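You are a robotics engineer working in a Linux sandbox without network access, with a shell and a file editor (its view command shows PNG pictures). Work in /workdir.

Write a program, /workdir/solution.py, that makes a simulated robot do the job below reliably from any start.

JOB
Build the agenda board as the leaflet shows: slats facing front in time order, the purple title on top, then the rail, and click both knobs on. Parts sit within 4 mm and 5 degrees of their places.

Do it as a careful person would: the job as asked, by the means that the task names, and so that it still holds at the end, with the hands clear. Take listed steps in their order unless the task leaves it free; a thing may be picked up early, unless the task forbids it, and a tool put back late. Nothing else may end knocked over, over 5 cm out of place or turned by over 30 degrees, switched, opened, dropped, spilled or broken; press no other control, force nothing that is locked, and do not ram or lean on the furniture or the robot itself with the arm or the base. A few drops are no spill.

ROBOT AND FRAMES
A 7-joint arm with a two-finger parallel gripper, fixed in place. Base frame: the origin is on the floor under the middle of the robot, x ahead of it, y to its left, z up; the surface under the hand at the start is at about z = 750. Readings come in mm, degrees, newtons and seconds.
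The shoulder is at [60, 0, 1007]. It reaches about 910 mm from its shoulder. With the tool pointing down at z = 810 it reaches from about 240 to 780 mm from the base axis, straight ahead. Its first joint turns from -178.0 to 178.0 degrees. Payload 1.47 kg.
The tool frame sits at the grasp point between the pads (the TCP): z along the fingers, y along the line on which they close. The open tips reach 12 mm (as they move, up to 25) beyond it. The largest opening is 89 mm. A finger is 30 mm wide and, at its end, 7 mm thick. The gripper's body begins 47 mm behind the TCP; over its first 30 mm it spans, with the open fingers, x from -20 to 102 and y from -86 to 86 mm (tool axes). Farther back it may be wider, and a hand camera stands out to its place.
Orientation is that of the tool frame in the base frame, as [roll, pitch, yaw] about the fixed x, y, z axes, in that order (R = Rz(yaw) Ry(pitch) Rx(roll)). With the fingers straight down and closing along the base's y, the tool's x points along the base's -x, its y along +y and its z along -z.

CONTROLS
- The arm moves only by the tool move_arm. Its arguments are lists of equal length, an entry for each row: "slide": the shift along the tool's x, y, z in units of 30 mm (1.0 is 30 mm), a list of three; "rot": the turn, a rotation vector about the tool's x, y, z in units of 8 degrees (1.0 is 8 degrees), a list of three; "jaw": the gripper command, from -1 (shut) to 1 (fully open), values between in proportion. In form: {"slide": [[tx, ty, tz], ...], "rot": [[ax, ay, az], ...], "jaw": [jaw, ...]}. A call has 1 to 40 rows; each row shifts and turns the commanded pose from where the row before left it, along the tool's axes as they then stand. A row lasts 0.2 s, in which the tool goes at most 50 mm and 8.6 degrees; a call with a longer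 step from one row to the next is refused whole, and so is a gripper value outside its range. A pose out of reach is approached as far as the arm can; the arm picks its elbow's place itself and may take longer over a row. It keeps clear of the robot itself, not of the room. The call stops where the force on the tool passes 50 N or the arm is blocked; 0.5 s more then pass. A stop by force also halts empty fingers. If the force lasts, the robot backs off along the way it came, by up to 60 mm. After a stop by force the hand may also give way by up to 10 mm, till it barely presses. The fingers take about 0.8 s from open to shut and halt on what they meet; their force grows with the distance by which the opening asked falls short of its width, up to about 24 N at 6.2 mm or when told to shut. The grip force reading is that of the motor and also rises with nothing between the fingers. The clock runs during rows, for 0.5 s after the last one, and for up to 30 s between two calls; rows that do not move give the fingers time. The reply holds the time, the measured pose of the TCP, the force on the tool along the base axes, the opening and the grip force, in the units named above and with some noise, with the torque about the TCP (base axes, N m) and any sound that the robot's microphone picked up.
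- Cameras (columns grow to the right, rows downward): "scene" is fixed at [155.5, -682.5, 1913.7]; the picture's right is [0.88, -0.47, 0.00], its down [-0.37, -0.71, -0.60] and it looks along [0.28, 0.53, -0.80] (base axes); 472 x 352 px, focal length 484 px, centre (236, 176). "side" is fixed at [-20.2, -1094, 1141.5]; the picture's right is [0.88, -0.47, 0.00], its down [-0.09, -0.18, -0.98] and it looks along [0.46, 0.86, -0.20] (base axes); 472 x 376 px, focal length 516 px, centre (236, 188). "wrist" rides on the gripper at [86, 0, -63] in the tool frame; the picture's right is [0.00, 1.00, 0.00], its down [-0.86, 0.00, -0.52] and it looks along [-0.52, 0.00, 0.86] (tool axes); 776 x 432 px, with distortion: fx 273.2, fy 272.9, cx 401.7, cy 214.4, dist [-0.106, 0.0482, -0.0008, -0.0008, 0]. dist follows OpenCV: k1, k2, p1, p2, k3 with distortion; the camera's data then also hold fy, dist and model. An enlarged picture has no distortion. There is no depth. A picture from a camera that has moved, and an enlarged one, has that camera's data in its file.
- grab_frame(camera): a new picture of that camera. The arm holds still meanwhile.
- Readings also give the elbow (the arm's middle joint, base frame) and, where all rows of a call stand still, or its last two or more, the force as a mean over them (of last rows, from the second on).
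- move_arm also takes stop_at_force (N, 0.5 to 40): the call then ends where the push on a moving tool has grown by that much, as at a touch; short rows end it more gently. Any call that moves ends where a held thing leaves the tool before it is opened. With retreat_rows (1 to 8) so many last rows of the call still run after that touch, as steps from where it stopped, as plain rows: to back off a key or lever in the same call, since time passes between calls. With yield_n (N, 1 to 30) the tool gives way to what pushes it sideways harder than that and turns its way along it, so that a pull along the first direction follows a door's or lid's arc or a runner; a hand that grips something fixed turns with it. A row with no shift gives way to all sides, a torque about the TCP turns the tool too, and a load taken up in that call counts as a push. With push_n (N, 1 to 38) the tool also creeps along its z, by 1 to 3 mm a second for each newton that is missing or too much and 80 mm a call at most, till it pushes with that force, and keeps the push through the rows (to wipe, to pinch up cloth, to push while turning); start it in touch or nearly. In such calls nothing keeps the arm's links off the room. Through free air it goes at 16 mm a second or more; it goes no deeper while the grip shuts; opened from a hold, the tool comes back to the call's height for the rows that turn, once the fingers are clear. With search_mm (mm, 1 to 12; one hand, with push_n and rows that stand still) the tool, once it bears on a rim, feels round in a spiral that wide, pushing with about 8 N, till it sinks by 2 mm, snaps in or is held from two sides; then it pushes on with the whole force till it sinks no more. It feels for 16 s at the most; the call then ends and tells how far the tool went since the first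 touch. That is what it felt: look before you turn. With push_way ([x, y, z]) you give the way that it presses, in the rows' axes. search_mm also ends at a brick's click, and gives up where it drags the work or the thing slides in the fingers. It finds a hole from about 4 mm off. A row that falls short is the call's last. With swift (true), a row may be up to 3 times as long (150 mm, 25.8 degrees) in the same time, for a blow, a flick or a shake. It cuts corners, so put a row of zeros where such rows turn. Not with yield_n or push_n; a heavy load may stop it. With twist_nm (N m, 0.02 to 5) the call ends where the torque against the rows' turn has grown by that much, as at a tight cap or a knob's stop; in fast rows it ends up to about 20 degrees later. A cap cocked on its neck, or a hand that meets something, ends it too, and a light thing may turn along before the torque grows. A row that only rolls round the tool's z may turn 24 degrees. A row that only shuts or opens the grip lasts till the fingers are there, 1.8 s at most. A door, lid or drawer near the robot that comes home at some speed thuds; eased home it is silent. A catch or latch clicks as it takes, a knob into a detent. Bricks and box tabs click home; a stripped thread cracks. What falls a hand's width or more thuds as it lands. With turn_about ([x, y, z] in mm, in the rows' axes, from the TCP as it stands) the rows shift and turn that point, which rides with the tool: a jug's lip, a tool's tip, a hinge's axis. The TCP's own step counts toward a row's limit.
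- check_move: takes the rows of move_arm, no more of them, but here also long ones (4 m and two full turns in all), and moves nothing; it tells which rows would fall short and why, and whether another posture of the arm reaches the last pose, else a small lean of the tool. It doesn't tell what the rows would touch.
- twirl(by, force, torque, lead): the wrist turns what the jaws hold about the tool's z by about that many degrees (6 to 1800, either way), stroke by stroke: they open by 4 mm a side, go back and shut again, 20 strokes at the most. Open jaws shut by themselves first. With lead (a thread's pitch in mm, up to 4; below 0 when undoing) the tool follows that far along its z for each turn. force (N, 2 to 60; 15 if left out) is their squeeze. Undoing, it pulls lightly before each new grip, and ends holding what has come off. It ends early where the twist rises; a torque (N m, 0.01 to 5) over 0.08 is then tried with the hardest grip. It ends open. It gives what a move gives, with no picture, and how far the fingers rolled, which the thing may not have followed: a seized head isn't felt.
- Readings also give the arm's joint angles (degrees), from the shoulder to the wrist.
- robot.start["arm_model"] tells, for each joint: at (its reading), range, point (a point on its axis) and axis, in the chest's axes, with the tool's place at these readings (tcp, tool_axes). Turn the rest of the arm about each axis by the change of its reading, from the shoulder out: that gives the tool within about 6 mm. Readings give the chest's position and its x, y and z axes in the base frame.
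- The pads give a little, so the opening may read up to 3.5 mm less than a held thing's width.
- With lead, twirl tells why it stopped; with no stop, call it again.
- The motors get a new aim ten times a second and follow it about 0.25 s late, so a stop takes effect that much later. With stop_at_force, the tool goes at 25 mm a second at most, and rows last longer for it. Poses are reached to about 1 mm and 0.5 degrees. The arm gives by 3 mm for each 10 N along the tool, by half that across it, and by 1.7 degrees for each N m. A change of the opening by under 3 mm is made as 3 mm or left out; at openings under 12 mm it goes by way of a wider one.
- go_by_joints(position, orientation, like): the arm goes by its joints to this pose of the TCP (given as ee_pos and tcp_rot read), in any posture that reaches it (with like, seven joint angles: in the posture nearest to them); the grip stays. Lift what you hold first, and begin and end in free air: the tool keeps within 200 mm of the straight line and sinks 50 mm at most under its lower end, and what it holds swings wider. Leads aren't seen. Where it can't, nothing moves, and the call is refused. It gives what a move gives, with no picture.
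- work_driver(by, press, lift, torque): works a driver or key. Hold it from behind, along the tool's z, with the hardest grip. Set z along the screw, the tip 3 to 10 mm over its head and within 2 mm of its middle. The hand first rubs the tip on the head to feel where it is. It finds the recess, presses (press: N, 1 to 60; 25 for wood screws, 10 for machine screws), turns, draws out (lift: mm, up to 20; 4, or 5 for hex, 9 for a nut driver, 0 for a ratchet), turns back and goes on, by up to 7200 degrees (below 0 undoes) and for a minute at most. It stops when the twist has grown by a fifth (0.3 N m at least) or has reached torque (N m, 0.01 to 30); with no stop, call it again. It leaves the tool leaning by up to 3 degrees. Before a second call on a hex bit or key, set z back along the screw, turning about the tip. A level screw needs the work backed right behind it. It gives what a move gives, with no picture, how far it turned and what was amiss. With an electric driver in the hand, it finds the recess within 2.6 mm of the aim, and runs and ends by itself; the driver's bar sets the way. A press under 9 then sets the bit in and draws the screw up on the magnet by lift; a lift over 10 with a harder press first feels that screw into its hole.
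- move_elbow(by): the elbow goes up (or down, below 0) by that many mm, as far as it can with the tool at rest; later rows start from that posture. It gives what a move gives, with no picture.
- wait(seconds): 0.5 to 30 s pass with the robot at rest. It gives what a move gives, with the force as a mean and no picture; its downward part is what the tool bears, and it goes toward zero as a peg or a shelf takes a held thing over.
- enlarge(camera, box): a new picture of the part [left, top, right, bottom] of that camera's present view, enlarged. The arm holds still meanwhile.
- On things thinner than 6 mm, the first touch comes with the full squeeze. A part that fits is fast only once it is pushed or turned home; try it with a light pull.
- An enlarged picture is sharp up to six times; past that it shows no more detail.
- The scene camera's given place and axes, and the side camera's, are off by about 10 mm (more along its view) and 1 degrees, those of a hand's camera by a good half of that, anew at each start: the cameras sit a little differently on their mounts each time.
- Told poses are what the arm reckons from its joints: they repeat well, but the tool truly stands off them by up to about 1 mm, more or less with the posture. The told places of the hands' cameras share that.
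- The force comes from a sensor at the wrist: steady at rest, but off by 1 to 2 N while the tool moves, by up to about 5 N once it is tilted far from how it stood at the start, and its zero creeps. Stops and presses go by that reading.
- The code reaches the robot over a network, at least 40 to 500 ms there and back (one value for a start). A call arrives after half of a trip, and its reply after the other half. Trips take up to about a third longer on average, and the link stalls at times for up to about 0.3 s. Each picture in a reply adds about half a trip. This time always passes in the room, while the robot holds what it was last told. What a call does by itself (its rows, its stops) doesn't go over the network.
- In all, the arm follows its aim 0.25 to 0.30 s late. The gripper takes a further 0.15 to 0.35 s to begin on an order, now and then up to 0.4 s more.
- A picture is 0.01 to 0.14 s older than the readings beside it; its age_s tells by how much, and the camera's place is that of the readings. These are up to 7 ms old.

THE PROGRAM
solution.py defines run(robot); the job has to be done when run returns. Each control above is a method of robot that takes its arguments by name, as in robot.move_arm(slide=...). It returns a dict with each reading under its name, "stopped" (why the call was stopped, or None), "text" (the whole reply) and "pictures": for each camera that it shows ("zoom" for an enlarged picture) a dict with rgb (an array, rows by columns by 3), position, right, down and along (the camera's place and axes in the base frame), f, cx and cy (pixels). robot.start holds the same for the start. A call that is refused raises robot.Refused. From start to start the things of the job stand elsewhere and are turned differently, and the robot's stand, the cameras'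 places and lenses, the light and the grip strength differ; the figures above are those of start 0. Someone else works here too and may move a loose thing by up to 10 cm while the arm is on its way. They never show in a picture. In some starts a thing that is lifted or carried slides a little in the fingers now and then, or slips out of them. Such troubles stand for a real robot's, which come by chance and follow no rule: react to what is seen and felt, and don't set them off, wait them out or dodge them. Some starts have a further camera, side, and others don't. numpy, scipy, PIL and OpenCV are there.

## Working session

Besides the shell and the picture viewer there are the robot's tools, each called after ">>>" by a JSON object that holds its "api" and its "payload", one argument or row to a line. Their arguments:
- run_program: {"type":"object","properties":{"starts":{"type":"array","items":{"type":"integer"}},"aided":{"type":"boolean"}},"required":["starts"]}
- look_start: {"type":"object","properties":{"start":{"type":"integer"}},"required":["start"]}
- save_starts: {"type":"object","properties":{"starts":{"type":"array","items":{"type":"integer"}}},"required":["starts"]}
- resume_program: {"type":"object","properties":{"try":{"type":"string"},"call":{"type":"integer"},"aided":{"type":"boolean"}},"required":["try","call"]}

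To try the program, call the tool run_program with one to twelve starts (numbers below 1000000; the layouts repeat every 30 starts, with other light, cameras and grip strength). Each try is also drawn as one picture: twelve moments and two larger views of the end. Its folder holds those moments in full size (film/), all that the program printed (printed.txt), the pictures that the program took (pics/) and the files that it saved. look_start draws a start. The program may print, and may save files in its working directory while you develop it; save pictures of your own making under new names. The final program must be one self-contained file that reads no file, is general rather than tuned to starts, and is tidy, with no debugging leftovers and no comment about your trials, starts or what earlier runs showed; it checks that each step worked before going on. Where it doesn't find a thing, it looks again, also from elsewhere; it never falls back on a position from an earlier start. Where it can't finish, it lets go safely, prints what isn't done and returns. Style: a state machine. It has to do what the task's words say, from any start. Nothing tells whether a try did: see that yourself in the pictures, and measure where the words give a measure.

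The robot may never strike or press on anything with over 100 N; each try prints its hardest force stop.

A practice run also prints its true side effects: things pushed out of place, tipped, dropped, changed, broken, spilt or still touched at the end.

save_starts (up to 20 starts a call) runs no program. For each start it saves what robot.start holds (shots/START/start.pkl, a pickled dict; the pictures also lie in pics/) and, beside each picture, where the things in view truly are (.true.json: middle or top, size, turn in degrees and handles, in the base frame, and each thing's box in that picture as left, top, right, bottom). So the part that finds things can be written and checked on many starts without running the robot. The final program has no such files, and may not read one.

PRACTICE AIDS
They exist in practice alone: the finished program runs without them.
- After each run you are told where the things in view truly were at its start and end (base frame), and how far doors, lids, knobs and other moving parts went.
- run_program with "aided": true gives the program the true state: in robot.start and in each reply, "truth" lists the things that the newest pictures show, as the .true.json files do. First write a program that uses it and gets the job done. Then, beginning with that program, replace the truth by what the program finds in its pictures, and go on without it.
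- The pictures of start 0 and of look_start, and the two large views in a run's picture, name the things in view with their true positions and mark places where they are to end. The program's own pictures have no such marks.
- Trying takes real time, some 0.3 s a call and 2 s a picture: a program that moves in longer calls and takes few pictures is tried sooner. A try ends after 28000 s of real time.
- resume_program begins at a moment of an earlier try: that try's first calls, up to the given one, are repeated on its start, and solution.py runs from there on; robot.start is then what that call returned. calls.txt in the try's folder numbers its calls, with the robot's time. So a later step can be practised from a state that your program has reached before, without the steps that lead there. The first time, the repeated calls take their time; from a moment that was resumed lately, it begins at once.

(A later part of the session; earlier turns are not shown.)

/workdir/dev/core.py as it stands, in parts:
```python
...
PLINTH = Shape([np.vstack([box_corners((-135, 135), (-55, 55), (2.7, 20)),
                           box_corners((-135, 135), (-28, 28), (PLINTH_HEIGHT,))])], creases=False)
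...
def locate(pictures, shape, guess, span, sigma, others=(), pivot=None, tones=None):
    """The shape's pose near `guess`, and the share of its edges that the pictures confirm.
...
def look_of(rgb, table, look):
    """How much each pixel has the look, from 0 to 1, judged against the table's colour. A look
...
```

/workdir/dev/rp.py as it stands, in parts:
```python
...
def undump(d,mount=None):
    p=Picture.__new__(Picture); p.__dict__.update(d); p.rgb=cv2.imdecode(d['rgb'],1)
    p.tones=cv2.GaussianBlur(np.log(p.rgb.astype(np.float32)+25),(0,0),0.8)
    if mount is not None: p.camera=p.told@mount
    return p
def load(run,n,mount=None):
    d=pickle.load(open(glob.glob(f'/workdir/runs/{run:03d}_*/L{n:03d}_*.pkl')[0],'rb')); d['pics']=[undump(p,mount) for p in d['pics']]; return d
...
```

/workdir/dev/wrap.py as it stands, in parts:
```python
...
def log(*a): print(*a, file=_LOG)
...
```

```bash
cd /workdir && awk '/== ORIENT/{f=1} f' runs/030_start114/log.txt | head -60 | cut -c1-220; echo; grep -n -B40 -A25 'TROUBLE CHECK' runs/030_start119/log.txt | cut -c1-230
```

```text
== ORIENT blue call 71 real 222
  route [array([ 555.,   83., 1072.])] 0.0s
   #72 152.3 move6  [555.1, 82.8, 1071.1] [179.8, 0.2, 9.6] F[0.4, -0.1, -0.3] w88.7 j[-40, 8, 54, 94, -6, 82, 5] e[141, -13, 1293]  
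   #73 enlarge [316, 122, 519, 265] (436, 776, 3) f810.3
   #74 enlarge [316, 122, 519, 265] (436, 776, 3) f810.3
  L027_PLINTH sup 0.99 d [ 0.04 -0.19  0.  ] r [-0. -0.  0.] at [442.02  35.04 750.03] r[-0.   -0.   72.54] 0.1s
  route [array([ 298.,  -36., 1035.])] 0.0s
   #75 156.6 move8  [297.2, -35.6, 1035.4] [-180.0, -32.3, -8.6] F[0.1, -0.1, -0.6] w88.7 j[-19, -85, 6, 168, 11, 66, -10] e[-211, 97, 1083]  
   #76 enlarge [220, 91, 448, 216] (436, 776, 3) f889.6
   #77 enlarge [220, 91, 448, 216] (436, 776, 3) f889.6
  L028_PLINTH sup 0.96 d [0.11 0.15 0.  ] r [-0.   -0.   -0.04] at [441.71  35.21 750.03] r[-0.  -0.  72.5] 0.1s
  print 0.059
  print 0.0
  print 0.0
  print 0.0
!! TROUBLE ORIENT the plinth's front doesn't show
== RECOVER blue call 77 real 230
== FIND blue call 77 real 230
== ORIENT blue call 77 real 230
  route [array([ 562.,   53., 1072.])] 0.0s
   #78 160.3 move8  [563.0, 53.0, 1071.2] [-180.0, 0.0, 5.9] F[0.6, -0.2, -0.4] w88.7 j[-18, 6, 26, 94, -3, 81, 2] e[140, -2, 1294]  
   #79 enlarge [303, 129, 507, 265] (436, 776, 3) f855.7
   #80 enlarge [303, 129, 507, 265] (436, 776, 3) f855.7
  L029_PLINTH sup 1.00 d [-0.02 -0.22  0.  ] r [-0. -0.  0.] at [442.02  34.97 750.03] r[-0.   -0.   72.54] 0.1s
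  route [array([ 303.,   11., 1035.])] 0.0s
   #81 163.8 move7  [302.9, 11.3, 1033.7] [180.0, -33.5, 2.5] F[0.7, 0.4, -0.5] w88.7 j[-12, -86, 8, 169, 16, 65, -14] e[-222, 66, 1077]  
   #82 enlarge [274, 74, 505, 231] (436, 776, 3) f728.7
   #83 enlarge [275, 74, 505, 231] (436, 776, 3) f728.7
  L030_PLINTH sup 0.96 d [0.23 0.09 0.  ] r [-0.   -0.   -0.03] at [441.81  35.31 750.03] r[-0.   -0.   72.51] 0.1s
  print 0.063
  print 0.0
  print 0.0
  print 0.0
!! TROUBLE ORIENT the plinth's front doesn't show
== RECOVER blue call 83 real 238
== FIND blue call 83 real 238
== ORIENT blue call 83 real 238
  route [array([ 511.,  -89., 1072.])] 0.0s
   #84 167.0 move6  [510.5, -88.9, 1071.9] [179.8, 0.1, -11.4] F[0.2, 0.2, 0.0] w88.7 j[-26, -4, 15, 104, 1, 80, 0] e[93, -2, 1303]  
   #85 enlarge [221, 135, 433, 234] (436, 776, 3) f961.9
   #86 enlarge [221, 135, 432, 235] (436, 776, 3) f966.3
  L031_PLINTH sup 0.99 d [-0.11 -0.03  0.  ] r [-0.   -0.   -0.02] at [441.82  34.94 750.03] r[-0.   -0.   72.52] 0.2s
  route [array([ 246.,  143., 1043.])] 0.0s
   #87 171.1 move10  [245.8, 143.4, 1042.4] [179.9, -23.5, 37.6] F[0.7, 0.4, -0.6] w88.7 j[7, -78, 15, 159, 25, 78, -25] e[-217, -20, 1115]  
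   ?? text out of reach, approached as far as the arm can: row 1
   #88 172.5 move0  [246.0, 143.5, 1042.5] [180.0, -23.4, 37.5] F[0.9, 0.4, -0.7] w88.7 j[22, -76, 8, 160, 13, 73, -13] e[-193, -97, 1131]  
   #89 enlarge [457, 33, 641, 261] (436, 776, 3) f493.1
   #90 enlarge [457, 33, 641, 260] (436, 776, 3) f495.1
  L032_PLINTH sup 0.97 d [ 0.14 -0.51  0.  ] r [-0.   -0.   -0.05] at [442.36  35.03 750.03] r[-0.   -0.   72.48] 0.1s
  print 0.062
  print 0.0
  print 0.0
  print 0.337
== FIND blue call 90 real 247
  route [array([ 341.,  341., 1045.])] 0.0s
   #91 175.9 move6  [341.3, 342.0, 1044.6] [179.9, -21.3, 50.5] F[1.0, 0.4, -0.7] w88.7 j[23, -25, 24, 133, 15, 49, -12] e[-24, -11, 1292]  
   #92 enlarge [420, 54, 562, 240] (436, 776, 3) f607.9
  L033_SLAT sup 0.98 d [-0.18 -0.21 -0.37] r [ 0.05  0.02 -0.11] at [481.8  326.96 755.63] r[  0.05   0.02 -94.17] 0.5s
  contrast 0.69
  print 0.187

327-== PICK yellow call 159 real 340
328-   #160 282.4 move1  [448.1, 301.9, 1033.5] [179.7, -34.1, 38.1] F[0.6, -0.2, -0.5] w18.0 j[25, -19, 12, 139, 9, 26, -6] e[12, -10, 1301]  
329-   #161 283.4 go_b0  [448.5, 301.9, 1034.4] [179.7, -34.1, 38.1] F[0.6, -0.1, -0.2] w18.0 j[37, -19, 1, 139, 0, 26, 0] e[24, -26, 1301]  
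330-  route [array([595., 362., 822.])] 0.0s
331-   #162 286.8 move10  [596.1, 361.6, 821.9] [-179.9, -20.2, 101.9] F[0.2, -0.1, -0.3] w18.0 j[34, 40, -7, 87, 31, 51, -93] e[252, 123, 1198]  
332-   #163 enlarge [333, 75, 462, 317] (436, 776, 3) f479.1
333-  L051_SLAT sup 1.00 d [ 0.1  -3.69  0.12] r [0.09 0.01 0.18] at [593.65 353.18 756.07] r[  0.2  -0.  -77.8] 0.1s
334-  contrast 1.0
335-   #164 289.4 move8 4 [591.3, 361.3, 788.2] [179.7, -19.9, 102.5] F[0.2, -0.1, -0.2] w18.0 j[34, 42, -6, 89, 32, 47, -95] e[259, 127, 1189]  
336-   #165 291.5 move1  [591.4, 361.3, 788.2] [179.8, -20.0, 102.1] F[-0.8, 0.1, 1.3] w5.3 j[35, 42, -8, 89, 34, 48, -95] e[257, 130, 1188]  
337-   #166 293.5 move7 12 [591.4, 361.5, 821.5] [179.8, -20.0, 102.3] F[0.1, 0.1, -0.5] w4.7 j[35, 39, -8, 89, 32, 51, -93] e[248, 124, 1201]  
338-== GAUGE yellow call 166 real 350
339-   #167 enlarge [335, 57, 464, 171] (436, 776, 3) f996.2
340-  L052_SLAT sup 1.00 d [-0.1  -0.64 -0.  ] r [ 0.    0.   -0.16] at [593.31 353.21 789.37] r[  0.28  -0.   -77.6 ] 0.0s
341-== CARRY yellow call 167 real 351
342-  route [array([ 592.,  191., 1042.]), array([ 520.,   29., 1015.])] 0.1s
343-   #168 295.8 move7  [591.2, 191.5, 1041.4] [179.9, -20.0, 102.4] F[-0.1, 0.2, -1.0] w4.7 j[23, 17, -13, 86, 24, 80, -97] e[187, 40, 1273]  
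344-   #169 297.5 move5  [520.1, 29.0, 1015.4] [179.9, -19.9, 87.1] F[0.3, -0.1, -0.3] w4.7 j[15, -4, -20, 114, 20, 71, -99] e[95, -9, 1302]  
345-== INSERT yellow call 169 real 355
346-   #170 enlarge [332, 42, 462, 170] (436, 776, 3) f882.2
347-  L053_SLAT sup 1.00 d [-0.42 -0.09  0.  ] r [-0.01  0.    0.03] at [519.3   20.63 983.13] r[  0.2   -0.03 -92.77] 0.1s
348-  L054_POST sup 0.73 d [-1.06  1.06  0.6 ] r [ 0.01 -0.05  0.51] at [523.32 127.91 757.97] r[  0.05   0.02 -92.43] 0.6s
349-   #171 299.2 move3 4 [520.1, 32.0, 1004.8] [-179.9, -11.9, 87.0] F[0.3, 0.5, -0.6] w4.7 j[16, -4, -18, 115, 12, 68, -92] e[95, -6, 1303]  
350-   #172 300.2 move2  [518.8, 31.8, 1003.8] [-179.9, -12.0, 87.0] F[0.1, 0.4, -0.6] w4.7 j[16, -4, -18, 116, 12, 68, -92] e[94, -6, 1303]  
351-   #173 302.0 move6 3.5 [518.7, 32.5, 994.0] [-179.9, -12.0, 87.0] F[0.1, -0.1, -0.3] w4.7 j[16, -3, -17, 117, 12, 67, -93] e[96, -6, 1302]  
352-   #174 303.0 move2 3.5 [518.9, 36.2, 993.9] [-179.9, -12.0, 87.0] F[0.1, -0.2, -0.6] w4.7 j[17, -3, -17, 117, 12, 66, -92] e[96, -5, 1302]  
353-   #175 306.0 move12 3.5 [518.2, 30.7, 973.8] [179.9, -20.1, 86.9] F[0.1, -0.2, -0.5] w4.7 j[15, -2, -20, 120, 22, 64, -102] e[102, -7, 1302]  
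354-   #176 310.3 move18 5 [518.6, 29.9, 890.2] [179.9, -20.0, 86.9] F[-0.1, 0.2, -0.7] w4.7 j[14, 4, -19, 126, 27, 53, -109] e[134, 1, 1295]  
355-== RELEASE yellow call 176 real 369
356-   #177 311.9 move1  [518.7, 29.9, 890.2] [179.9, -20.0, 86.9] F[0.0, 0.1, -0.4] w18.0 j[14, 4, -19, 126, 27, 53, -109] e[134, 1, 1295]  
357-   #178 313.9 move7  [518.1, 29.6, 1014.7] [179.9, -20.0, 86.9] F[0.2, 0.3, -0.3] w18.0 j[14, -4, -19, 115, 20, 70, -99] e[93, -9, 1303]  
358-== CHECK yellow call 178 real 372
359-   #179 315.8 move1  [518.2, 29.3, 1014.6] [179.9, -20.1, 86.9] F[0.1, 0.2, -0.6] w88.3 j[14, -4, -19, 115, 20, 70, -99] e[93, -9, 1303]  
360-  route [array([ 390.,   26., 1030.])] 0.0s
361-   #180 319.2 move14  [391.0, 25.6, 1031.1] [-179.9, -42.4, 4.3] F[0.5, 0.2, -0.7] w88.3 j[-7, -65, 13, 170, 23, 34, -16] e[-181, 41, 1176]  
362-   #181 enlarge [304, 131, 526, 203] (436, 776, 3) f930.2
363-   #182 enlarge [302, 138, 520, 253] (436, 776, 3) f949.4
364-  L055_PLINTH sup 0.46 d [0.49 2.17 0.  ] r [ 0.   -0.   -0.04] at [520.91  20.34 749.88] r[  0.     0.   -92.99] 0.1s
365-  L056_SLAT sup 0.82 d [-3.    2.87  0.26] r [-0.1   0.    0.02] at [521.76  23.79 858.13] r[ -0.1    0.   -92.92] 0.1s
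366-  contrast 0.63
367:!! TROUBLE CHECK the yellow doesn't show in its place
368-== RECOVER yellow call 182 real 377
369-== FIND yellow call 182 real 377
370-  route [array([ 552.,   13., 1072.])] 0.0s
371-   #183 321.5 move6  [552.0, 12.2, 1073.4] [180.0, -0.2, 1.4] F[-0.1, 0.4, 0.0] w88.7 j[-20, 3, 22, 97, -1, 81, 1] e[125, -3, 1297]  
372-   #184 enlarge [250, 125, 530, 236] (436, 776, 3) f731.3
373-   #185 enlarge [284, 95, 506, 203] (436, 776, 3) f923.2
374-  L057_PLINTH sup 0.66 d [-0.86  2.27 -0.  ] r [ 0.   -0.   -0.31] at [521.07  21.68 749.88] r[  0.     0.   -93.25] 0.1s
375-  route [array([ 391.,   26., 1030.])] 0.0s
376-   #186 323.6 move6  [390.4, 26.3, 1030.1] [-180.0, -42.2, 4.8] F[0.8, 0.1, -0.2] w88.7 j[-7, -65, 13, 169, 24, 34, -17] e[-181, 43, 1176]  
377-   #187 enlarge [273, 104, 561, 230] (436, 776, 3) f706.7
378-   #188 enlarge [302, 136, 521, 253] (436, 776, 3) f945.1
379-  L058_PLINTH sup 0.56 d [-0.89  2.21  0.  ] r [ 0.  -0.  -0.1] at [521.02  21.72 749.88] r[  0.     0.   -93.04] 0.1s
380-  L059_SLAT sup 1.00 d [0.02 1.79 2.69] r [-0.2   0.57  0.21] at [520.52  20.95 860.57] r[ -0.2    0.57 -92.73] 0.5s
381-  L060_SLAT sup 1.00 d [0. 0. 0.] r [-0.  0.  0.] at [520.52  20.95 860.57] r[ -0.2    0.57 -92.73] 0.1s
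382-  contrast 0.66
383-  L061_SLAT sup 0.99 d [-0.   -0.02 -0.05] r [ 0. -0.  0.] at [520.49  20.95 860.52] r[ -0.2    0.57 -92.73] 0.0s
384-  L062_SLAT sup 1.00 d [ 0.   -0.02  0.05] r [ 0. -0.  0.] at [520.5   20.95 860.62] r[ -0.2    0.57 -92.73] 0.0s
385-  L063_SLAT sup 0.87 d [-5.61  6.5  -8.85] r [-2.06  0.57  0.23] at [525.12  26.35 849.04] r[ -2.06   0.57 -92.72] 0.8s
386-  L064_SLAT sup 0.86 d [ 0.02  0.   -0.  ] r [0. 0. 0.] at [525.12  26.33 849.04] r[ -2.05   0.57 -92.72] 0.6s
387-  contrast 0.31
388-  L065_SLAT sup 0.82 d [-0. -0. -0.] r [ 0. -0. -0.] at [525.12  26.33 849.03] r[ -2.05   0.57 -92.72] 0.1s
389-  L066_SLAT sup 0.86 d [ 0.   -0.01  0.01] r [ 0. -0. -0.] at [525.11  26.33 849.05] r[ -2.05   0.57 -92.72] 0.1s
390-  L067_SLAT sup 0.49 d [-5.87  3.35 -3.46] r [12.81  0.56  0.14] at [532.56  26.2  858.28] r[ 57.81   0.54 -92.75] 0.6s
391-  L068_SLAT sup 0.58 d [-0.6  0.  -0. ] r [0.   0.01 0.  ] at [532.59  26.8  858.28] r[ 57.82   0.55 -92.74] 0.6s
392-  contrast 0.47
```

```bash
cd /workdir && sed -n 1,285p src/b_vision.py; cat dev/rp.py
```

```text
# -------------------------------------------------------------------------------- vision

class Picture:
    """A wrist camera picture. `mount` corrects the told camera pose; `hand` masks the fingers."""

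    def __init__(self, data, mount, hand=()):
        self.rgb = np.ascontiguousarray(data["rgb"])
        self.told = np.eye(4)
        axes = np.column_stack([data["right"], data["down"], data["along"]])
        self.told[:3, :3] = Rotation.from_matrix(axes).as_matrix()
        self.told[:3, 3] = data["position"]
        self.camera = self.told @ mount
        self.focal = np.array([data["f"], data.get("fy", data["f"])])
        self.centre = np.array([data["cx"], data["cy"]]) - 0.5
        self.distortion = data.get("dist")
        self.size = np.array(self.rgb.shape[1::-1])
        self.hand = list(hand)
        self.tones = cv2.GaussianBlur(np.log(self.rgb.astype(np.float32) + 25), (0, 0), 0.8)

    def project(self, points):
        """Pixels of points in the camera's frame; what is out of view lands outside."""
        plane = np.clip(points[..., :2] / np.maximum(points[..., 2:], 1e-3), -3, 3)
        if self.distortion is not None:
            k1, k2, p1, p2 = self.distortion[:4]
            x, y = plane[..., 0], plane[..., 1]
            r2 = x * x + y * y
            gain = 1 + k1 * r2 + k2 * r2 * r2
            plane = np.stack([x * gain + 2 * p1 * x * y + p2 * (r2 + 2 * x * x),
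                              y * gain + 2 * p2 * x * y + p1 * (r2 + 2 * y * y)], axis=-1)
        return plane * self.focal + self.centre

    def inside(self, pixels, border=2.0):
        return ((pixels > border) & (pixels < self.size - 1 - border)).all(axis=-1)

    def covered(self, points, others=()):
        """Which base-frame points are behind the hand or behind other boxes."""
        return behind([*self.hand, *others], self.camera[:3, 3], points)

    def sample(self, image, points, others=()):
        """The image's values at a grid of base-frame points, and where these are in view."""
        pixels = self.project(mapped(inv(self.camera), points)).astype(np.float32)
        seen = self.inside(pixels)
        seen[seen] = ~self.covered(points[seen], others)
        return cv2.remap(image, pixels[..., 0], pixels[..., 1], cv2.INTER_LINEAR), seen


def face_grid(frame, xs, ys, zs):
    """A two-dimensional grid of points on a face; one of the three ranges is a single value."""
    grid = np.stack(np.meshgrid(xs, ys, zs, indexing="ij"), axis=-1).squeeze()
    return mapped(frame, grid)


class Sight:
    """The edges of one shape that one picture should show when the shape is near `frame`."""

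    def __init__(self, picture, shape, frame, others=()):
        self.picture = picture
        shown = shape.showing(mapped(inv(frame), picture.camera[:3, 3]))
        points = mapped(frame, shape.points[shown])
        pixels = picture.project(mapped(inv(picture.camera), points))
        shown[shown] = picture.inside(pixels, 4) & ~picture.covered(points, others)
        self.points, self.tangents = shape.points[shown], shape.tangents[shown]
        ways = np.abs(self.tangents).argmax(axis=1)
        self.weights = 1 / np.sqrt(np.bincount(ways, minlength=3)[ways] + 4)
        size = shape.high - shape.low
        self.lengthwise = size[ways] > 2 * np.median(size)

    def pixels(self, relative):
        """Where the samples fall, the edges' normals there, and the pixels per mm."""
        points = mapped(relative, self.points)
        pixels = self.picture.project(points)
        along = self.picture.project(points + 0.01 * self.tangents @ relative[:3, :3].T) - pixels
        along /= norm(along, axis=1, keepdims=True) + 1e-12
        return pixels, along[:, ::-1] * (1, -1), self.picture.focal[0] / np.median(points[:, 2])

    def edges(self, relative, reach):
        """The picture's best edge within `reach` mm of each sample, and whether there is one."""
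        pixels, normals, scale = self.pixels(relative)
        reach = np.clip(reach * scale, 2.5, 30)
        steps = np.arange(-reach - 1, reach + 1.01, 0.5)
        along = normals[:, ::-1] * (1, -1)
        grid = (pixels[:, None, None] + steps[:, None, None] * normals[:, None, None]
                + np.arange(-2, 3)[:, None] * along[:, None, None])
        profile = np.stack([map_coordinates(self.picture.tones[..., channel],
                                            [grid[..., 1], grid[..., 0]], order=1, mode="nearest")
                            for channel in range(3)], axis=-1).mean(axis=2)
        slope = norm(profile[:, 2:] - profile[:, :-2], axis=-1)
        before, peak, after, steps = slope[:, :-2], slope[:, 1:-1], slope[:, 2:], steps[2:-2]
        merit = ((peak >= before) & (peak >= after)) * np.sqrt(peak) * np.exp(-(steps / reach) ** 2)
        best = np.arange(len(merit)), merit.argmax(axis=1)
        bend = np.minimum(before[best] - 2 * peak[best] + after[best], -1e-9)
        offsets = steps[best[1]] + np.clip(0.25 * (before[best] - after[best]) / bend, -0.5, 0.5)
        clear = (merit[best] > 0) & (peak[best] > 0.025)
        return pixels + offsets[:, None] * normals, normals, clear, scale

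    def hits(self, relative):
        """Which samples lie on an edge of the picture."""
        found, normals, clear, scale = self.edges(relative, 1.2)
        misses = np.abs(((self.pixels(relative)[0] - found) * normals).sum(axis=1))
        return clear & (misses < max(1.2, 0.4 * scale))

    def contrast(self, relative, look):
        """How much the image `look` differs between the two sides of the edges."""
        if len(self.points) < 12:
            return 0.0
        pixels, normals, scale = self.pixels(relative)
        first, second = [map_coordinates(look, (pixels + side * scale * normals).T[::-1], order=1)
                         for side in (2, -2)]
        return np.abs(first - second).mean()

    def scores(self, relatives, step, tones):
        """How well each of many poses puts the samples on edges of `tones`, to `step` mm."""
        _, normals, scale = self.pixels(relatives[len(relatives) // 2])
        blur = max(1.0, 0.45 * step * scale)
        soft = cv2.GaussianBlur(tones, (0, 0), blur).reshape(*tones.shape[:2], -1)
        dy, dx = np.gradient(soft * blur, axis=(0, 1))
        tensor = np.stack([dx * dx, 2 * dx * dy, dy * dy], axis=-1).sum(axis=2)
        keep = np.linspace(0, len(normals) - 1, min(160, len(normals))).astype(int)
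        nx, ny = normals[keep].T
        across, lengthwise = np.c_[nx * nx, nx * ny, ny * ny], np.c_[ny * ny, -nx * ny, nx * nx]
        scores = []
        for batch in np.array_split(relatives, len(relatives) // 2000 + 1):
            points = self.points[keep] @ batch[:, :3, :3].transpose(0, 2, 1) + batch[:, None, :3, 3]
            pixels = self.picture.project(points)
            column, row = np.clip(np.rint(pixels), 0, self.picture.size - 1).astype(int).T
            local = tensor[row.T, column.T]
            strength = np.sqrt(np.maximum((local * (across - 2 * lengthwise)).sum(axis=-1), 0))
            scores.append(np.average(self.picture.inside(pixels) * strength / (strength + 0.04),
                                     axis=1, weights=self.weights[keep]))
        return np.concatenate(scores)


def support_of(sights, relatives):
    """From 0 to 1: how well the pictures confirm both the long edges and the ends."""
    if not sights:
        return 0.0
    hits = np.concatenate([sight.hits(relative) for sight, relative in zip(sights, relatives)])
    lengthwise = np.concatenate([sight.lengthwise for sight in sights])
    sides, ends = [hits[group].mean() if group.sum() > 4 else hits.mean()
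                   for group in (lengthwise, ~lengthwise)]
    return np.sqrt(sides * (0.1 + 0.9 * ends))


def refine(sights, relatives, sigma, start=None, reaches=(2.5, 1.5, 1.0, 0.6, 0.4)):
    """Robust least squares: the parameters for which `relatives(parameters)`, the poses of
    the sights' shapes in their cameras, fit the pictures. `sigma` is their prior spread."""
    sigma = np.maximum(sigma, 1e-6)
    values = np.zeros(len(sigma)) if start is None else np.array(start, float)
    free = np.flatnonzero(sigma > 1e-5)
    for reach in reaches:
        found = [sight.edges(relative, reach) for sight, relative in zip(sights, relatives(values))]

        def misses(trial):
            return np.concatenate([
                ((sight.picture.project(mapped(relative, sight.points)) - pixels) * normals)
                .sum(axis=1)[clear]
                for sight, relative, (pixels, normals, clear, _)
                in zip(sights, relatives(trial), found)])

        slack = np.concatenate([np.full(clear.sum(), max(0.6, 0.3 * reach * scale))
                                for _, _, clear, scale in found])
        now = misses(values)
        slopes = np.column_stack([(misses(values + 0.01 * np.eye(len(values))[k]) - now) / 0.01
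                                  for k in free])
        for _ in range(4):
            weights = 0.5 / (1 + (now / slack) ** 2) ** 2
            normal = slopes.T @ (slopes * weights[:, None]) + np.diag(sigma[free] ** -2)
            values[free] -= np.linalg.solve(
                normal, slopes.T @ (weights * now) + values[free] / sigma[free] ** 2)
            now = misses(values)
    return values


def likely_changes(sights, pivot, lever, span, tones, count):
    """Searches a grid of changes of pose for the best few that are far apart. Yields each with
    the grid's step; where the span is small, no change at all comes first."""
    squares = mapped(lever, sights[0].points) ** 2
    radii = np.sqrt(np.percentile(squares.sum(axis=1, keepdims=True) - squares, 80, axis=0))
    travel = np.array(span) * np.r_[1, 1, 1, np.radians(radii)]
    step = 1.2
    if travel.max() < 7:
        yield np.zeros(6), step
    while np.prod(2 * np.ceil(travel / step) + 1) > 16000:
        step *= 1.1
    changes = np.array(list(itertools.product(*[
        np.linspace(-reach, reach, 2 * int(np.ceil(way / step)) + 1)
        for reach, way in zip(span, travel)])))
    trials = np.tile(np.eye(4), (len(changes), 1, 1))
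    trials[:, :3, :3] = Rotation.from_rotvec(changes[:, 3:], degrees=True).as_matrix()
    trials[:, :3, 3] = changes[:, :3]
    scores = sum(sight.scores(inv(sight.picture.camera) @ pivot @ trials @ lever, step,
                              tones(sight.picture)) for sight in sights)
    for _ in range(count):
        if scores.max() >= 0:
            best = changes[scores.argmax()]
            scores[np.abs((changes - best) * travel / np.maximum(span, 1e-9)).max(axis=1) < 2.5 * step] = -1
            yield best, step


def locate(pictures, shape, guess, span, sigma, others=(), pivot=None, tones=None):
    """The shape's pose near `guess`, and the share of its edges that the pictures confirm.

    Both `span` (how far to search) and `sigma` (how freely to fit) give three shifts and three
    turns in the axes of `pivot`, by default the shape's own at its middle. `tones` may turn a
    picture into an image in which only this shape stands out."""
    if pivot is None:
        pivot = guess @ pose(shape.middle)
    lever = inv(pivot) @ guess

    def sights_at(frame):
        sights = [Sight(picture, shape, frame, others) for picture in pictures]
        return [sight for sight in sights if len(sight.points) >= 12]

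    def relatives(change):
        return [inv(sight.picture.camera) @ pivot @ nudge(change) @ lever for sight in sights]

    best, sights = (guess, 0.0), sights_at(guess)
    for values, step in sights and likely_changes(
            sights, pivot, lever, span, tones or (lambda picture: picture.tones), 1 if tones else 3):
        for reaches in ((1.5 * step, step, 1.0), (1.0, 0.6, 0.4)):
            sights = sights_at(pivot @ nudge(values) @ lever)
            if sights:
                values = refine(sights, relatives, sigma, values, reaches)
        support = support_of(sights, relatives(values))
        if support > best[1] + 0.03:
            best = pivot @ nudge(values) @ lever, support
        if support > 0.92:
            break
    return best


def calibrate(pictures, sightings, others):
    """From the plinth's poses as fitted in each picture: the correction of the camera's mount
    under which all pictures show one plinth, the pose of that, and its support. Each told pose
    may also stray a little on its own."""
    plinth = mean_level(sightings)
    sigma = np.r_[6, 6, 6, 0.5, 0.5, 0.5, 8, 8, 0.4, 0.01, 0.01, 3,
                  np.tile([0.45, 0.45, 0.45, 0.15, 0.15, 0.15], len(pictures))]

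    def relatives(values):
        return [inv(picture.told @ nudge(stray) @ nudge(values[:6])) @ plinth @ nudge(values[6:12])
                for picture, stray in zip(pictures, values[12:].reshape(-1, 6))]

    def corners(poses):
        return np.ravel([picture.project(mapped(relative, PLINTH.corners))
                         for picture, relative in zip(pictures, poses)])

    seen = corners([inv(picture.camera) @ at for picture, at in zip(pictures, sightings)])
    values = least_squares(lambda trial: np.r_[corners(relatives(trial)) - seen, trial / sigma],
                           np.zeros(len(sigma)), loss="soft_l1", x_scale=sigma).x
    for reaches in ((4, 3, 2), (1.5, 1.0, 0.6, 0.6)):
        sights = [Sight(picture, PLINTH, picture.camera @ relative, others)
                  for picture, relative in zip(pictures, relatives(values))]
        values = refine(sights, relatives, sigma, values, reaches)
    return nudge(values[:6]), plinth @ nudge(values[6:12]), support_of(sights, relatives(values))


def print_marks(picture, frame, half_length, half_depth, heights):
    """How much each spot on the front face of the thing at `frame` stands out, and which show."""
    facing = unit(mapped(inv(frame), picture.camera[:3, 3]) + (0, half_depth, 0))[1] < -0.12
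    grid = face_grid(frame, np.arange(-half_length, half_length, 0.4), [-half_depth],
                     np.arange(*heights, 0.4))
    tones, seen = picture.sample(picture.tones, grid)
    return norm(tones - cv2.blur(tones, (1, 25)), axis=-1), seen & facing


def print_contrast(picture, *face):
    """How strongly a front face is lettered; 0 if it doesn't show."""
    marks, seen = print_marks(picture, *face)
    return np.percentile(marks[seen], 90) if seen.any() else 0.0


def print_pattern(picture, at):
    """How the print is spread along the front of a slat at that pose, as a unit vector."""
    marks, seen = print_marks(picture, at, 85, SLAT.high[1], (10, 18))
    pattern = gaussian_filter1d((marks * seen).mean(axis=1), 4)
    return unit(pattern - pattern.mean())


def lettering(pictures, at, face=SLAT_FACE):
    """From 1 if the front of a part at that pose shows print to -1 if it is blank; 0 if unseen."""
    contrast = max(print_contrast(picture, at, *face) for picture in pictures)
    return np.tanh((contrast - 0.08) / 0.02) if contrast else 0.0
from core import *
import pickle,glob,time
np.set_printoptions(precision=2,suppress=True,linewidth=200)
def undump(d,mount=None):
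    p=Picture.__new__(Picture); p.__dict__.update(d); p.rgb=cv2.imdecode(d['rgb'],1)
    p.tones=cv2.GaussianBlur(np.log(p.rgb.astype(np.float32)+25),(0,0),0.8)
    if mount is not None: p.camera=p.told@mount
    return p
def load(run,n,mount=None):
    d=pickle.load(open(glob.glob(f'/workdir/runs/{run:03d}_*/L{n:03d}_*.pkl')[0],'rb')); d['pics']=[undump(p,mount) for p in d['pics']]; return d
def fmt(T): return f'{T[:3,3]} r{Rotation.from_matrix(T[:3,:3]).as_euler("xyz",degrees=True)}'
def overlay(pic, shape, frames, others=()):
    im = pic.rgb[:, :, ::-1].copy()
    for fr, col in frames:
        s = Sight(pic, shape, fr, others)
        for u, v in pic.project(mapped(inv(pic.camera) @ fr, s.points)) if len(s.points) else ():
            cv2.circle(im, (int(u * 16), int(v * 16)), 14, col, -1, cv2.LINE_AA, 4)
    return im
```

```bash
cd /workdir && cat > dev/t44.py <<'E'
import glob,re,sys,numpy as np,collections
v=collections.defaultdict(list)
for f in sorted(glob.glob('/workdir/runs/02[4-9]*/log.txt')+glob.glob('/workdir/runs/03*/log.txt')):
    st=None
    for l in open(f):
        if l.startswith('=='): st=l.split()[1:3]
        if l.startswith('  print') and float(l.split()[1])>0: v[st[1] if st[0]=='FIND' else st[0]].append(float(l.split()[1]))
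for k,x in v.items():
    x=np.sort(x); lo=x[x<0.08]; hi=x[x>=0.08]
    print(k,len(x),'low',lo[-6:],'high',hi[:8])
E
python dev/t44.py; cd dev; cat > t45.py <<'E'
from rp import *
import core,sys
for f in sorted(glob.glob('/workdir/runs/030_start*/L*_PLINTH.pkl')):
    d=pickle.load(open(f,'rb'))
    if tuple(d['span'])!=(7,7,0,0,0,0): continue
    if d['sup']>0.8 and hash(f)%12: continue
    p=[undump(x) for x in d['pics']]
    tones=lambda pic: look_of(pic.rgb,d['white'],'dark')
    out=[]
    for span,sig in (((7,7,0,0,0,0),(5,5,0,0,0,.3)),((7,7,0,0,0,0),(5,5,3,0,0,.3)),((7,7,4,0,0,0),(5,5,2,0.2,0.2,.3))):
        at,s=locate(p,PLINTH,d['guess'],span,sig,d['others'],None,tones)
        out.append(f"{s:.2f} {(at-d['guess'])[:3,3]}")
    print(f[14:-11],*out,sep=' | ')
E
timeout 500 python t45.py
```

```text
STUDY 68 low [0.041 0.042 0.046 0.047 0.054 0.054] high [0.196 0.197 0.209 0.238 0.25  0.25  0.254 0.268]
blue 60 low [0.021 0.022 0.023 0.023 0.04  0.04 ] high [0.146 0.147 0.15  0.166 0.167 0.17  0.172 0.183]
teal 194 low [0.032 0.032 0.04  0.04  0.048 0.048] high [0.091 0.091 0.119 0.121 0.132 0.138 0.14  0.151]
green 41 low [] high [0.163 0.175 0.176 0.178 0.181 0.199 0.208 0.225]
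yellow 123 low [0.025 0.025 0.026 0.026 0.028 0.028] high [0.144 0.146 0.153 0.165 0.168 0.174 0.175 0.175]
orange 53 low [0.028 0.028 0.039 0.039 0.04  0.04 ] high [0.095 0.099 0.106 0.107 0.115 0.125 0.125 0.126]
red 118 low [0.034 0.034 0.054 0.057 0.062 0.065] high [0.256 0.261 0.265 0.281 0.283 0.313 0.314 0.325]
purple 45 low [0.023 0.023] high [0.272 0.283 0.284 0.3   0.302 0.303 0.321 0.322]
ORIENT 26 low [0.035 0.045 0.047 0.059 0.062 0.063] high [0.243 0.279 0.286 0.289 0.301 0.31  0.312 0.312]
030_start119/L018 | 0.79 [2.94 1.43 0.  ] | 0.79 [2.96 1.44 0.05] | 0.78 [2.98 1.45 0.13]
030_start119/L025 | 0.84 [2.51 0.06 0.  ] | 0.92 [2.68 0.09 0.65] | 0.92 [2.66 0.1  0.57]
030_start119/L028 | 0.61 [2.13 0.36 0.  ] | 0.97 [1.54 0.44 3.12] | 0.97 [1.56 0.45 3.05]
030_start119/L034 | 0.58 [3.83 1.74 0.  ] | 0.96 [2.02 0.39 3.56] | 0.96 [2.03 0.39 3.53]
030_start119/L041 | 0.56 [3.87 1.52 0.  ] | 0.95 [1.96 0.1  3.74] | 0.95 [1.96 0.11 3.71]
030_start119/L048 | 0.55 [ 2.36 -0.62  0.  ] | 0.95 [1.89 0.67 3.61] | 0.95 [1.9  0.68 3.58]
030_start119/L055 | 0.46 [ 2.14 -0.6   0.  ] | 0.97 [ 1.88 -0.07  3.76] | 0.97 [ 1.89 -0.07  3.72]
030_start119/L057 | 0.66 [2.31 0.74 0.  ] | 0.70 [2.34 0.81 0.37] | 0.71 [2.34 0.81 0.38]
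030_start119/L058 | 0.56 [2.25 0.78 0.  ] | 0.97 [ 1.79 -0.42  3.46] | 0.97 [ 1.8  -0.42  3.42]
030_start119/L084 | 0.73 [1.96 1.13 0.  ] | 0.71 [ 2.02  1.26 -0.34] | 0.69 [ 1.54 -0.19  3.61]
030_start119/L091 | 0.69 [ 1.92 -2.4   0.  ] | 0.74 [ 1.76 -1.71  1.82] | 0.83 [ 1.63 -1.05  3.35]
030_start119/L100 | 0.83 [2.06 0.5  0.  ] | 0.83 [1.96 0.19 0.89] | 0.97 [ 1.66 -0.76  3.49]
030_start122/L029 | 0.55 [-0.61  2.38 -0.  ] | 0.55 [-0.61  2.22  0.6 ] | 0.55 [-0.62  2.22  0.54]
030_start130/L059 | 0.73 [-0.62  0.01 -0.  ] | 0.70 [-0.48  0.05 -0.67] | 0.71 [-0.48  0.05 -0.65]
030_start130/L073 | 0.96 [-0.58 -0.09 -0.  ] | 0.98 [-0.4   0.04 -0.74] | 0.98 [-0.41  0.04 -0.72]
030_start130/L105 | 0.77 [-0.14 -0.26 -0.  ] | 0.77 [-0.15 -0.26 -0.12] | 0.77 [-0.15 -0.26 -0.08]
030_start131/L061 | 0.72 [-0.44 -0.22  0.  ] | 0.66 [-0.37  0.35 -0.51] | 0.72 [-0.38 -0.24 -0.33]
030_start131/L092 | 0.99 [-0.61 -0.56  0.  ] | 1.00 [-0.56 -0.58 -0.23] | 1.00 [-0.56 -0.57 -0.22]
030_start132/L027 | 0.97 [-0.12  0.45 -0.  ] | 0.98 [-0.14  0.44 -0.09] | 0.97 [-0.23  0.42 -0.3 ]
030_start132/L059 | 0.69 [-0.48  0.5   0.  ] | 0.68 [-0.43  0.39 -0.46] | 0.68 [-0.43  0.39 -0.44]
030_start132/L066 | 0.98 [-0.47  0.77  0.  ] | 0.98 [-0.37  0.61 -0.6 ] | 0.98 [-0.38  0.61 -0.59]
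030_start132/L117 | 1.00 [-0.33  0.33  0.  ] | 0.99 [-0.29  0.33  0.44] | 0.99 [-0.3   0.33  0.34]
030_start133/L025 | 0.80 [-1.3  -0.81 -0.  ] | 0.91 [-1.15 -0.75  0.62] | 0.91 [-1.16 -0.76  0.54]
030_start133/L027 | 0.71 [-0.59 -1.03 -0.  ] | 1.00 [-0.94 -0.23  1.01] | 1.00 [-0.96 -0.26  0.87]
030_start133/L036 | 0.98 [0.01 0.18 0.  ] | 1.00 [ 0.15  0.37 -0.48] | 0.99 [ 0.14  0.37 -0.47]
030_start133/L057 | 0.72 [0.25 0.47 0.  ] | 0.69 [-0.19  0.27 -0.99] | 0.69 [-0.19  0.27 -0.96]
030_start133/L091 | 0.76 [0.5  1.01 0.  ] | 0.80 [ 0.48  1.01 -0.43] | 0.97 [-0.28  0.17 -0.79]
030_start133/L111 | 0.86 [-0.05  0.41  0.  ] | 0.90 [-0.08  0.48 -0.88] | 0.91 [-0.08  0.48 -0.82]
030_start135/L025 | 1.00 [ 0.55 -1.11  0.  ] | 1.00 [ 0.54 -1.09 -0.13] | 1.00 [ 0.55 -1.09 -0.11]
030_start135/L055 | 0.61 [-0.04  1.18 -0.  ] | 0.63 [ 0.03  1.05 -0.41] | 0.61 [ 0.02  1.06 -0.4 ]
030_start135/L076 | 0.72 [ 0.3   0.85 -0.  ] | 0.74 [ 0.32  0.84 -0.1 ] | 0.74 [ 0.32  0.84 -0.1 ]
030_start136/L041 | 1.00 [ 0.19 -0.45 -0.  ] | 1.00 [ 0.24 -0.35 -0.25] | 1.00 [ 0.24 -0.35 -0.25]
030_start136/L064 | 0.73 [ 0.32 -0.22 -0.  ] | 0.73 [ 0.39 -0.18 -0.36] | 0.73 [ 0.39 -0.18 -0.35]
030_start136/L127 | 0.95 [ 0.2  -0.87 -0.  ] | 0.95 [ 0.2  -0.87  0.01] | 0.95 [ 0.2  -0.87  0.01]
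030_start138/L074 | 0.80 [0.58 2.27 0.  ] | 0.83 [ 0.57  2.3  -0.09] | 0.85 [ 0.08 -0.   -0.45]
```

```bash
cd /workdir && cat dev/exp2.py dev/exp3.py dev/dry.sh; grep -n "FACE" src/*.py
```

```text
# ======================= dev experiment: repeated drops (mode by plinth position) =======================
_X = dict(n=0, rng=None, other=None, t=None)
def _drop(self, tool, opening):
    self.travel(within_reach(tool))
    a = self.arm; side = toward(_X['rng'].uniform(0, 360)) * _X['rng'].uniform(0, _X['speed'])
    if self.kind is not KNOBS: side[:] = 0
    rows = np.array([pose(k * side) @ a.aim for k in (1, 2, 3)])
    steps = inv(np.array([a.aim, *rows[:-1]])) @ rows
    a._note(a.robot.move_arm(slide=(steps[:, :3, 3] / 30).tolist(), rot=[[0, 0, 0]] * 3, jaw=[2 * (a.width + opening) / FULL_OPENING - 1] * 3))
    a.aim = rows[-1]; a.follow([a.aim] * 4); a.follow([a.aim] * 4)
    _X['n'] += 1; log('DROPPED', _X['n'], self.step.name, _fmt(a.tool @ self.held))
    self.setbacks, self.failures = 0, []
    raise Trouble("injected drop")
_carry = Builder.carry
_ls = leaflet_steps
def leaflet_steps(p):
    s = _ls(p); return s[10:11] + s[:10]
def _carry2(self):
    if _X['rng'] is None: _X.update(rng=np.random.default_rng(int(abs(self.plinth[0, 3] * 1000))), speed=25, other=self.leads['knob'][0][:2, 3])
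    log('OUTCOME ok', _X['n']); rng = _X['rng']
    if _X['n'] >= 5: return State.FINISH
    for _ in range(2000):
        p = np.array([rng.uniform(420, 640), rng.uniform(-300, 200), TABLE + rng.uniform(90, 250)])
        if self.plan_view.clearance(p[None])[0] > 55: break
    _drop(self, aimed(p, azimuth(p) + rng.uniform(-60, 60), rng.uniform(-15, 55)), 12)
Builder.carry = _carry2
_find = Builder.find
def _find2(self):
    if _X['other'] is not None: self.leads['knob'][:] = [a for a in self.leads['knob'] if norm(a[:2, 3] - _X['other']) > 25]
    return _find(self)
Builder.find = _find2

# ======================= dev experiment: repeated drops (mode by plinth position) =======================
_X = dict(n=0, rng=None, other=None, t=None)
def _drop(self, tool, opening):
    self.travel(within_reach(tool))
    a = self.arm; side = toward(_X['rng'].uniform(0, 360)) * _X['rng'].uniform(0, _X['speed'])
    if self.kind is not KNOBS: side[:] = 0
    rows = np.array([pose(k * side) @ a.aim for k in (1, 2, 3)])
    steps = inv(np.array([a.aim, *rows[:-1]])) @ rows
    a._note(a.robot.move_arm(slide=(steps[:, :3, 3] / 30).tolist(), rot=[[0, 0, 0]] * 3, jaw=[2 * (a.width + opening) / FULL_OPENING - 1] * 3))
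    a.aim = rows[-1]; a.follow([a.aim] * 4); a.follow([a.aim] * 4)
    _X['n'] += 1; log('DROPPED', _X['n'], self.step.name, _fmt(a.tool @ self.held))
    self.setbacks, self.failures = 0, []
    raise Trouble("injected drop")
_carry = Builder.carry
def _carry2(self):
    if _X['rng'] is None: _X.update(rng=np.random.default_rng(int(abs(self.plinth[0, 3] * 1000))), speed=0, seen=set())
    rng, i = _X['rng'], self.steps.index(self.step)
    if i in _X['seen'] or self.step.name not in ('teal', 'yellow', 'red', 'rail'): return _carry(self)
    _X['seen'].add(i)
    place = self.placing(self.move.grasp)[0]
    at = self.plinth @ level(rng.uniform(-60, 60), rng.choice((-1, 1)) * rng.uniform(15, 100), POST_TOP + 35, rng.normal(0, 15)) @ level(yaw=bearing((inv(self.plinth) @ place)[:3, 0]))
    _drop(self, at @ inv(self.held), 10)
Builder.carry = _carry2
_finish = Builder.finish
def _finish2(self):
    st = self.step
    if st is not None and self.held is None and st.name in SLAT_HUES:
        log('OUTCOME failed', st.name); print('failed', st.name)
        rest = [s for s in self.steps if not s.done and s.name in SLAT_HUES]
        for s, seat in zip(rest[1:], [s.seat for s in rest]): s.seat = seat
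        self.steps.remove(st); self.setbacks, self.troubled, self.failures = 0, None, []
        self.arm.rise_to(1040)
        return State.FIND
    return _finish(self)
Builder.finish = _finish2
_ls = leaflet_steps
def leaflet_steps(p): return _ls(p)[:10]
#!/bin/bash
# dry.sh what seed : both cores, only lines with a drag or a trouble
(timeout 560 python t21.py $1 $2 0 2 > /tmp/o1 2>&1 &  timeout 560 python t21.py $1 $2 1 2 > /tmp/o2 2>&1; wait)
echo "$1: $(cat /tmp/o1 /tmp/o2 | wc -l) cases, $(cat /tmp/o1 /tmp/o2 | grep -c 'Not done') failed, $(cat /tmp/o1 /tmp/o2 | grep -c 'drag') dragged"
cat /tmp/o1 /tmp/o2 | grep -E "${3:-!|Error}" | sed -E 's/ l0.0 sp[0-9]+//g; s/ +/ /g; s/\[ /[/g; s/\. / /g; s/\.\]/]/g; s/ [0-9.]+s / /g' | cut -c1-${4:-260}
src/a_geometry.py:279:PLINTH_FACE, SLAT_FACE = (80, PLINTH.high[1], (4, 16)), (70, SLAT.high[1], (6, 18))
src/b_vision.py:282:def lettering(pictures, at, face=SLAT_FACE):
src/g_builder.py:457:        scores = [lettering(pictures, way, PLINTH_FACE) for way in ways]
```

```bash
cd /workdir && sed -n 130,284p src/a_geometry.py
```

```text
def headroom(boxes, fixed, least):
    """The smallest rise, from `least` on, that takes the boxes clear of the fixed ones."""
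    rises = least + np.arange(0.0, 200.0, 10.0)
    return rises[(gaps(np.array([raised(boxes, rise) for rise in rises]), fixed) > 5).argmax()]


def behind(boxes, eye, points):
    """Which points are in or behind one of the boxes, as seen from the eye."""
    hidden = np.zeros(len(points), bool)
    for back in map(inv, boxes):
        start, rays = mapped(back, eye)[:, None], back[:3, :3] @ (points - eye).T + 1e-12
        low, high = (-1 - start) / rays, (1 - start) / rays
        enters = np.maximum(np.minimum(low, high).max(axis=0), 0)
        hidden |= enters < np.minimum(np.maximum(low, high).min(axis=0), 1)
    return hidden


def box_corners(x, y, z):
    return np.array(list(itertools.product(x, y, z)), float)


def lathe_corners(profile, x=0.0, facets=24):
    return np.array([radius * toward(angle) + (x, 0, z) for radius, z in profile
                     for angle in np.arange(facets) * 360.0 / facets])


class Solid:
    """A convex body: its face planes and its edges, each with the normals on both sides."""

    def __init__(self, corners):
        hull = ConvexHull(corners)
        self.corners = corners
        self.planes = np.unique(hull.equations.round(6), axis=0)
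        normals = hull.equations[:, :3]
        self.edges = [(*corners[np.delete(hull.simplices[face], k)], normals[face], normals[other])
                      for face, others in enumerate(hull.neighbors)
                      for k, other in enumerate(others)
                      if other > face and normals[face] @ normals[other] < 0.9999]

    def heights(self, points):
        return points @ self.planes[:, :3].T + self.planes[:, 3]

    def hides(self, eye, points):
        """Which points lie behind the body, as seen from the eye."""
        near, far = self.heights(eye) + 0.1, self.heights(points) + 0.1
        crossing = near / np.where(near == far, 1e-9, near - far)
        enters = np.where((near > 0) & (far <= 0), crossing, 0.0).max(axis=1)
        leaves = np.where((near <= 0) & (far > 0), crossing, 1.0).min(axis=1)
        return (enters < leaves) & ~((near > 0) & (far > 0)).any(axis=1)


class Shape:
    """Convex bodies joined to one part, with sample points along the edges that may show."""

    def __init__(self, bodies, lines=(), spacing=4.0, creases=True):
        self.solids = [Solid(corners) for corners in bodies]
        self.corners = np.vstack(bodies)
        self.low, self.high = self.corners.min(axis=0), self.corners.max(axis=0)
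        self.middle = (self.low + self.high) / 2
        self.boxes = np.array([box(*zip(body.min(axis=0), body.max(axis=0))) for body in bodies])
        self.creases = creases
        groups = [self._sample(lines, spacing)] if lines else []
        for solid in self.solids:
            samples = self._sample(solid.edges, spacing)
            for other in self.solids:
                if other is not solid:
                    samples = samples[other.heights(samples[:, 0]).max(axis=1) > 0.05]
            groups.append(samples)
        self.points, self.tangents, self.left, self.right = np.vstack(groups).transpose(1, 0, 2)

    @staticmethod
    def _sample(edges, spacing):
        samples = []
        for start, end, left, right in edges:
            length = norm(end - start)
            count = max(1, int(length / spacing), min(8, int(length / 0.8)) if length > 4 else 0)
            for share in (np.arange(count) + 1) / (count + 1):
                samples.append([start + share * (end - start), (end - start) / length, left, right])
        return np.array(samples)

    def showing(self, eye):
        """Which samples lie on the outline or on a clearly seen crease."""
        rays = eye - self.points
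        rays /= norm(rays, axis=1, keepdims=True)
        left, right = (rays * self.left).sum(axis=1), (rays * self.right).sum(axis=1)
        shown = (left > 0) != (right > 0)
        if self.creases:
            sharp = (self.left * self.right).sum(axis=1) < 0.5
            shown |= sharp & (np.minimum(left, right) > 0.15)
        for solid in self.solids:
            shown[shown] &= ~solid.hides(eye, self.points[shown])
        return shown

    def stance(self, attitude):
        """The pose in which the shape lies on the ground in that attitude, over the origin."""
        x, y, _ = mapped(attitude, self.middle)
        return level(-x, -y, -mapped(attitude, self.corners)[:, 2].min()) @ attitude

    def centre(self, at):
        """The level pose in the middle of the shape at `at`, x along its longest level extent."""
        extents = at[:2, :3] * (self.high - self.low)
        return level(*mapped(at, self.middle), bearing(extents[:, norm(extents, axis=0).argmax()]))

    def heights(self, at):
        """The lowest and the highest level of the shape at `at`."""
        levels = mapped(at, self.corners)[:, 2]
        return levels.min(), levels.max()


# ------------------------------------------------------------------------------- the kit
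# Each part has its origin in the middle of its underside, x along it and its front at -y.

PLINTH_HEIGHT = 36.0
SOCKET_X, SOCKET_FLOOR = 106.0, 7.5
POST_HEIGHT, PIN_HEIGHT, PIN_X = 198.0, 18.0, -4.0
POST_TOP = SOCKET_FLOOR + POST_HEIGHT
HOLE_X = SOCKET_X - PIN_X
POST_SEATS = [level(SOCKET_X, 0, SOCKET_FLOOR, 180), level(-SOCKET_X, 0, SOCKET_FLOOR, 0)]
SLAT_HEIGHT, RAIL_HEIGHT, KNOB_HEIGHT = 24.0, 8.0, 26.0
BLOCK_SOCKET_X, HOLDER_FLOOR, SLOT_DEPTH, REST_HEIGHT = 30.0, 6.0, 9.0, 14.0

# The slats from the bottom up, as the leaflet shows them, with the range of their hues when
# the table's colour is taken for white.
SLAT_HUES = {"blue": (212, 234), "teal": (172, 208), "green": (85, 170), "yellow": (42, 72),
             "orange": (15, 39), "red": (-20, 13), "purple": (236, 285)}


def groove_lip(side):
    section = [(2.9, 0), (9, 0), (9, POST_HEIGHT), (5.9, POST_HEIGHT), (2.9, POST_HEIGHT - 6)]
    return np.array([(x, side * y, z) for x in (5, 12) for y, z in section], float)


def hole_rim(x, radius, z):
    ring = lathe_corners([(radius, z)], x)
    return [(start, end, UP, -UP) for start, end in zip(ring, np.roll(ring, 1, axis=0))]


PLINTH = Shape([np.vstack([box_corners((-135, 135), (-55, 55), (2.7, 20)),
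                           box_corners((-135, 135), (-28, 28), (PLINTH_HEIGHT,))])], creases=False)
POST = Shape([box_corners((-12, 5), (-9, 9), (0, POST_HEIGHT)), groove_lip(1), groove_lip(-1),
              lathe_corners([(4, POST_HEIGHT), (4, POST_HEIGHT + 13),
                             (2, POST_HEIGHT + PIN_HEIGHT)], PIN_X, 12)], spacing=5.0)
SLAT = Shape([box_corners((-100, 100), (-2.5, 2.5), (0, SLAT_HEIGHT))])
RAIL = Shape([box_corners((-124, 124), (-11, 11), (0, RAIL_HEIGHT))],
             hole_rim(HOLE_X, 5.2, RAIL_HEIGHT) + hole_rim(-HOLE_X, 5.2, RAIL_HEIGHT))
KNOB = Shape([lathe_corners([(11, 0), (11, 14)]),
              lathe_corners([(11, 13), (12.5, 16), (12.5, 21), (7, KNOB_HEIGHT)])], creases=False)

# Where the print is on a front face: its half length, the face's depth, and its range of heights.
PLINTH_FACE, SLAT_FACE = (80, PLINTH.high[1], (4, 16)), (70, SLAT.high[1], (6, 18))

FLAT_SLATS = [SLAT.stance(rolled(angle)) for angle in (90, -90)]
UPENDED_SLAT = SLAT.stance(rolled(180))
LYING_POSTS = [POST.stance(pitched(90) @ level(yaw=angle)) for angle in (0, 90, 180, 270)]
LYING_KNOB, TIPPED_KNOB, UPENDED_KNOB = [KNOB.stance(pitched(angle)) for angle in (82, 145, 180)]
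```

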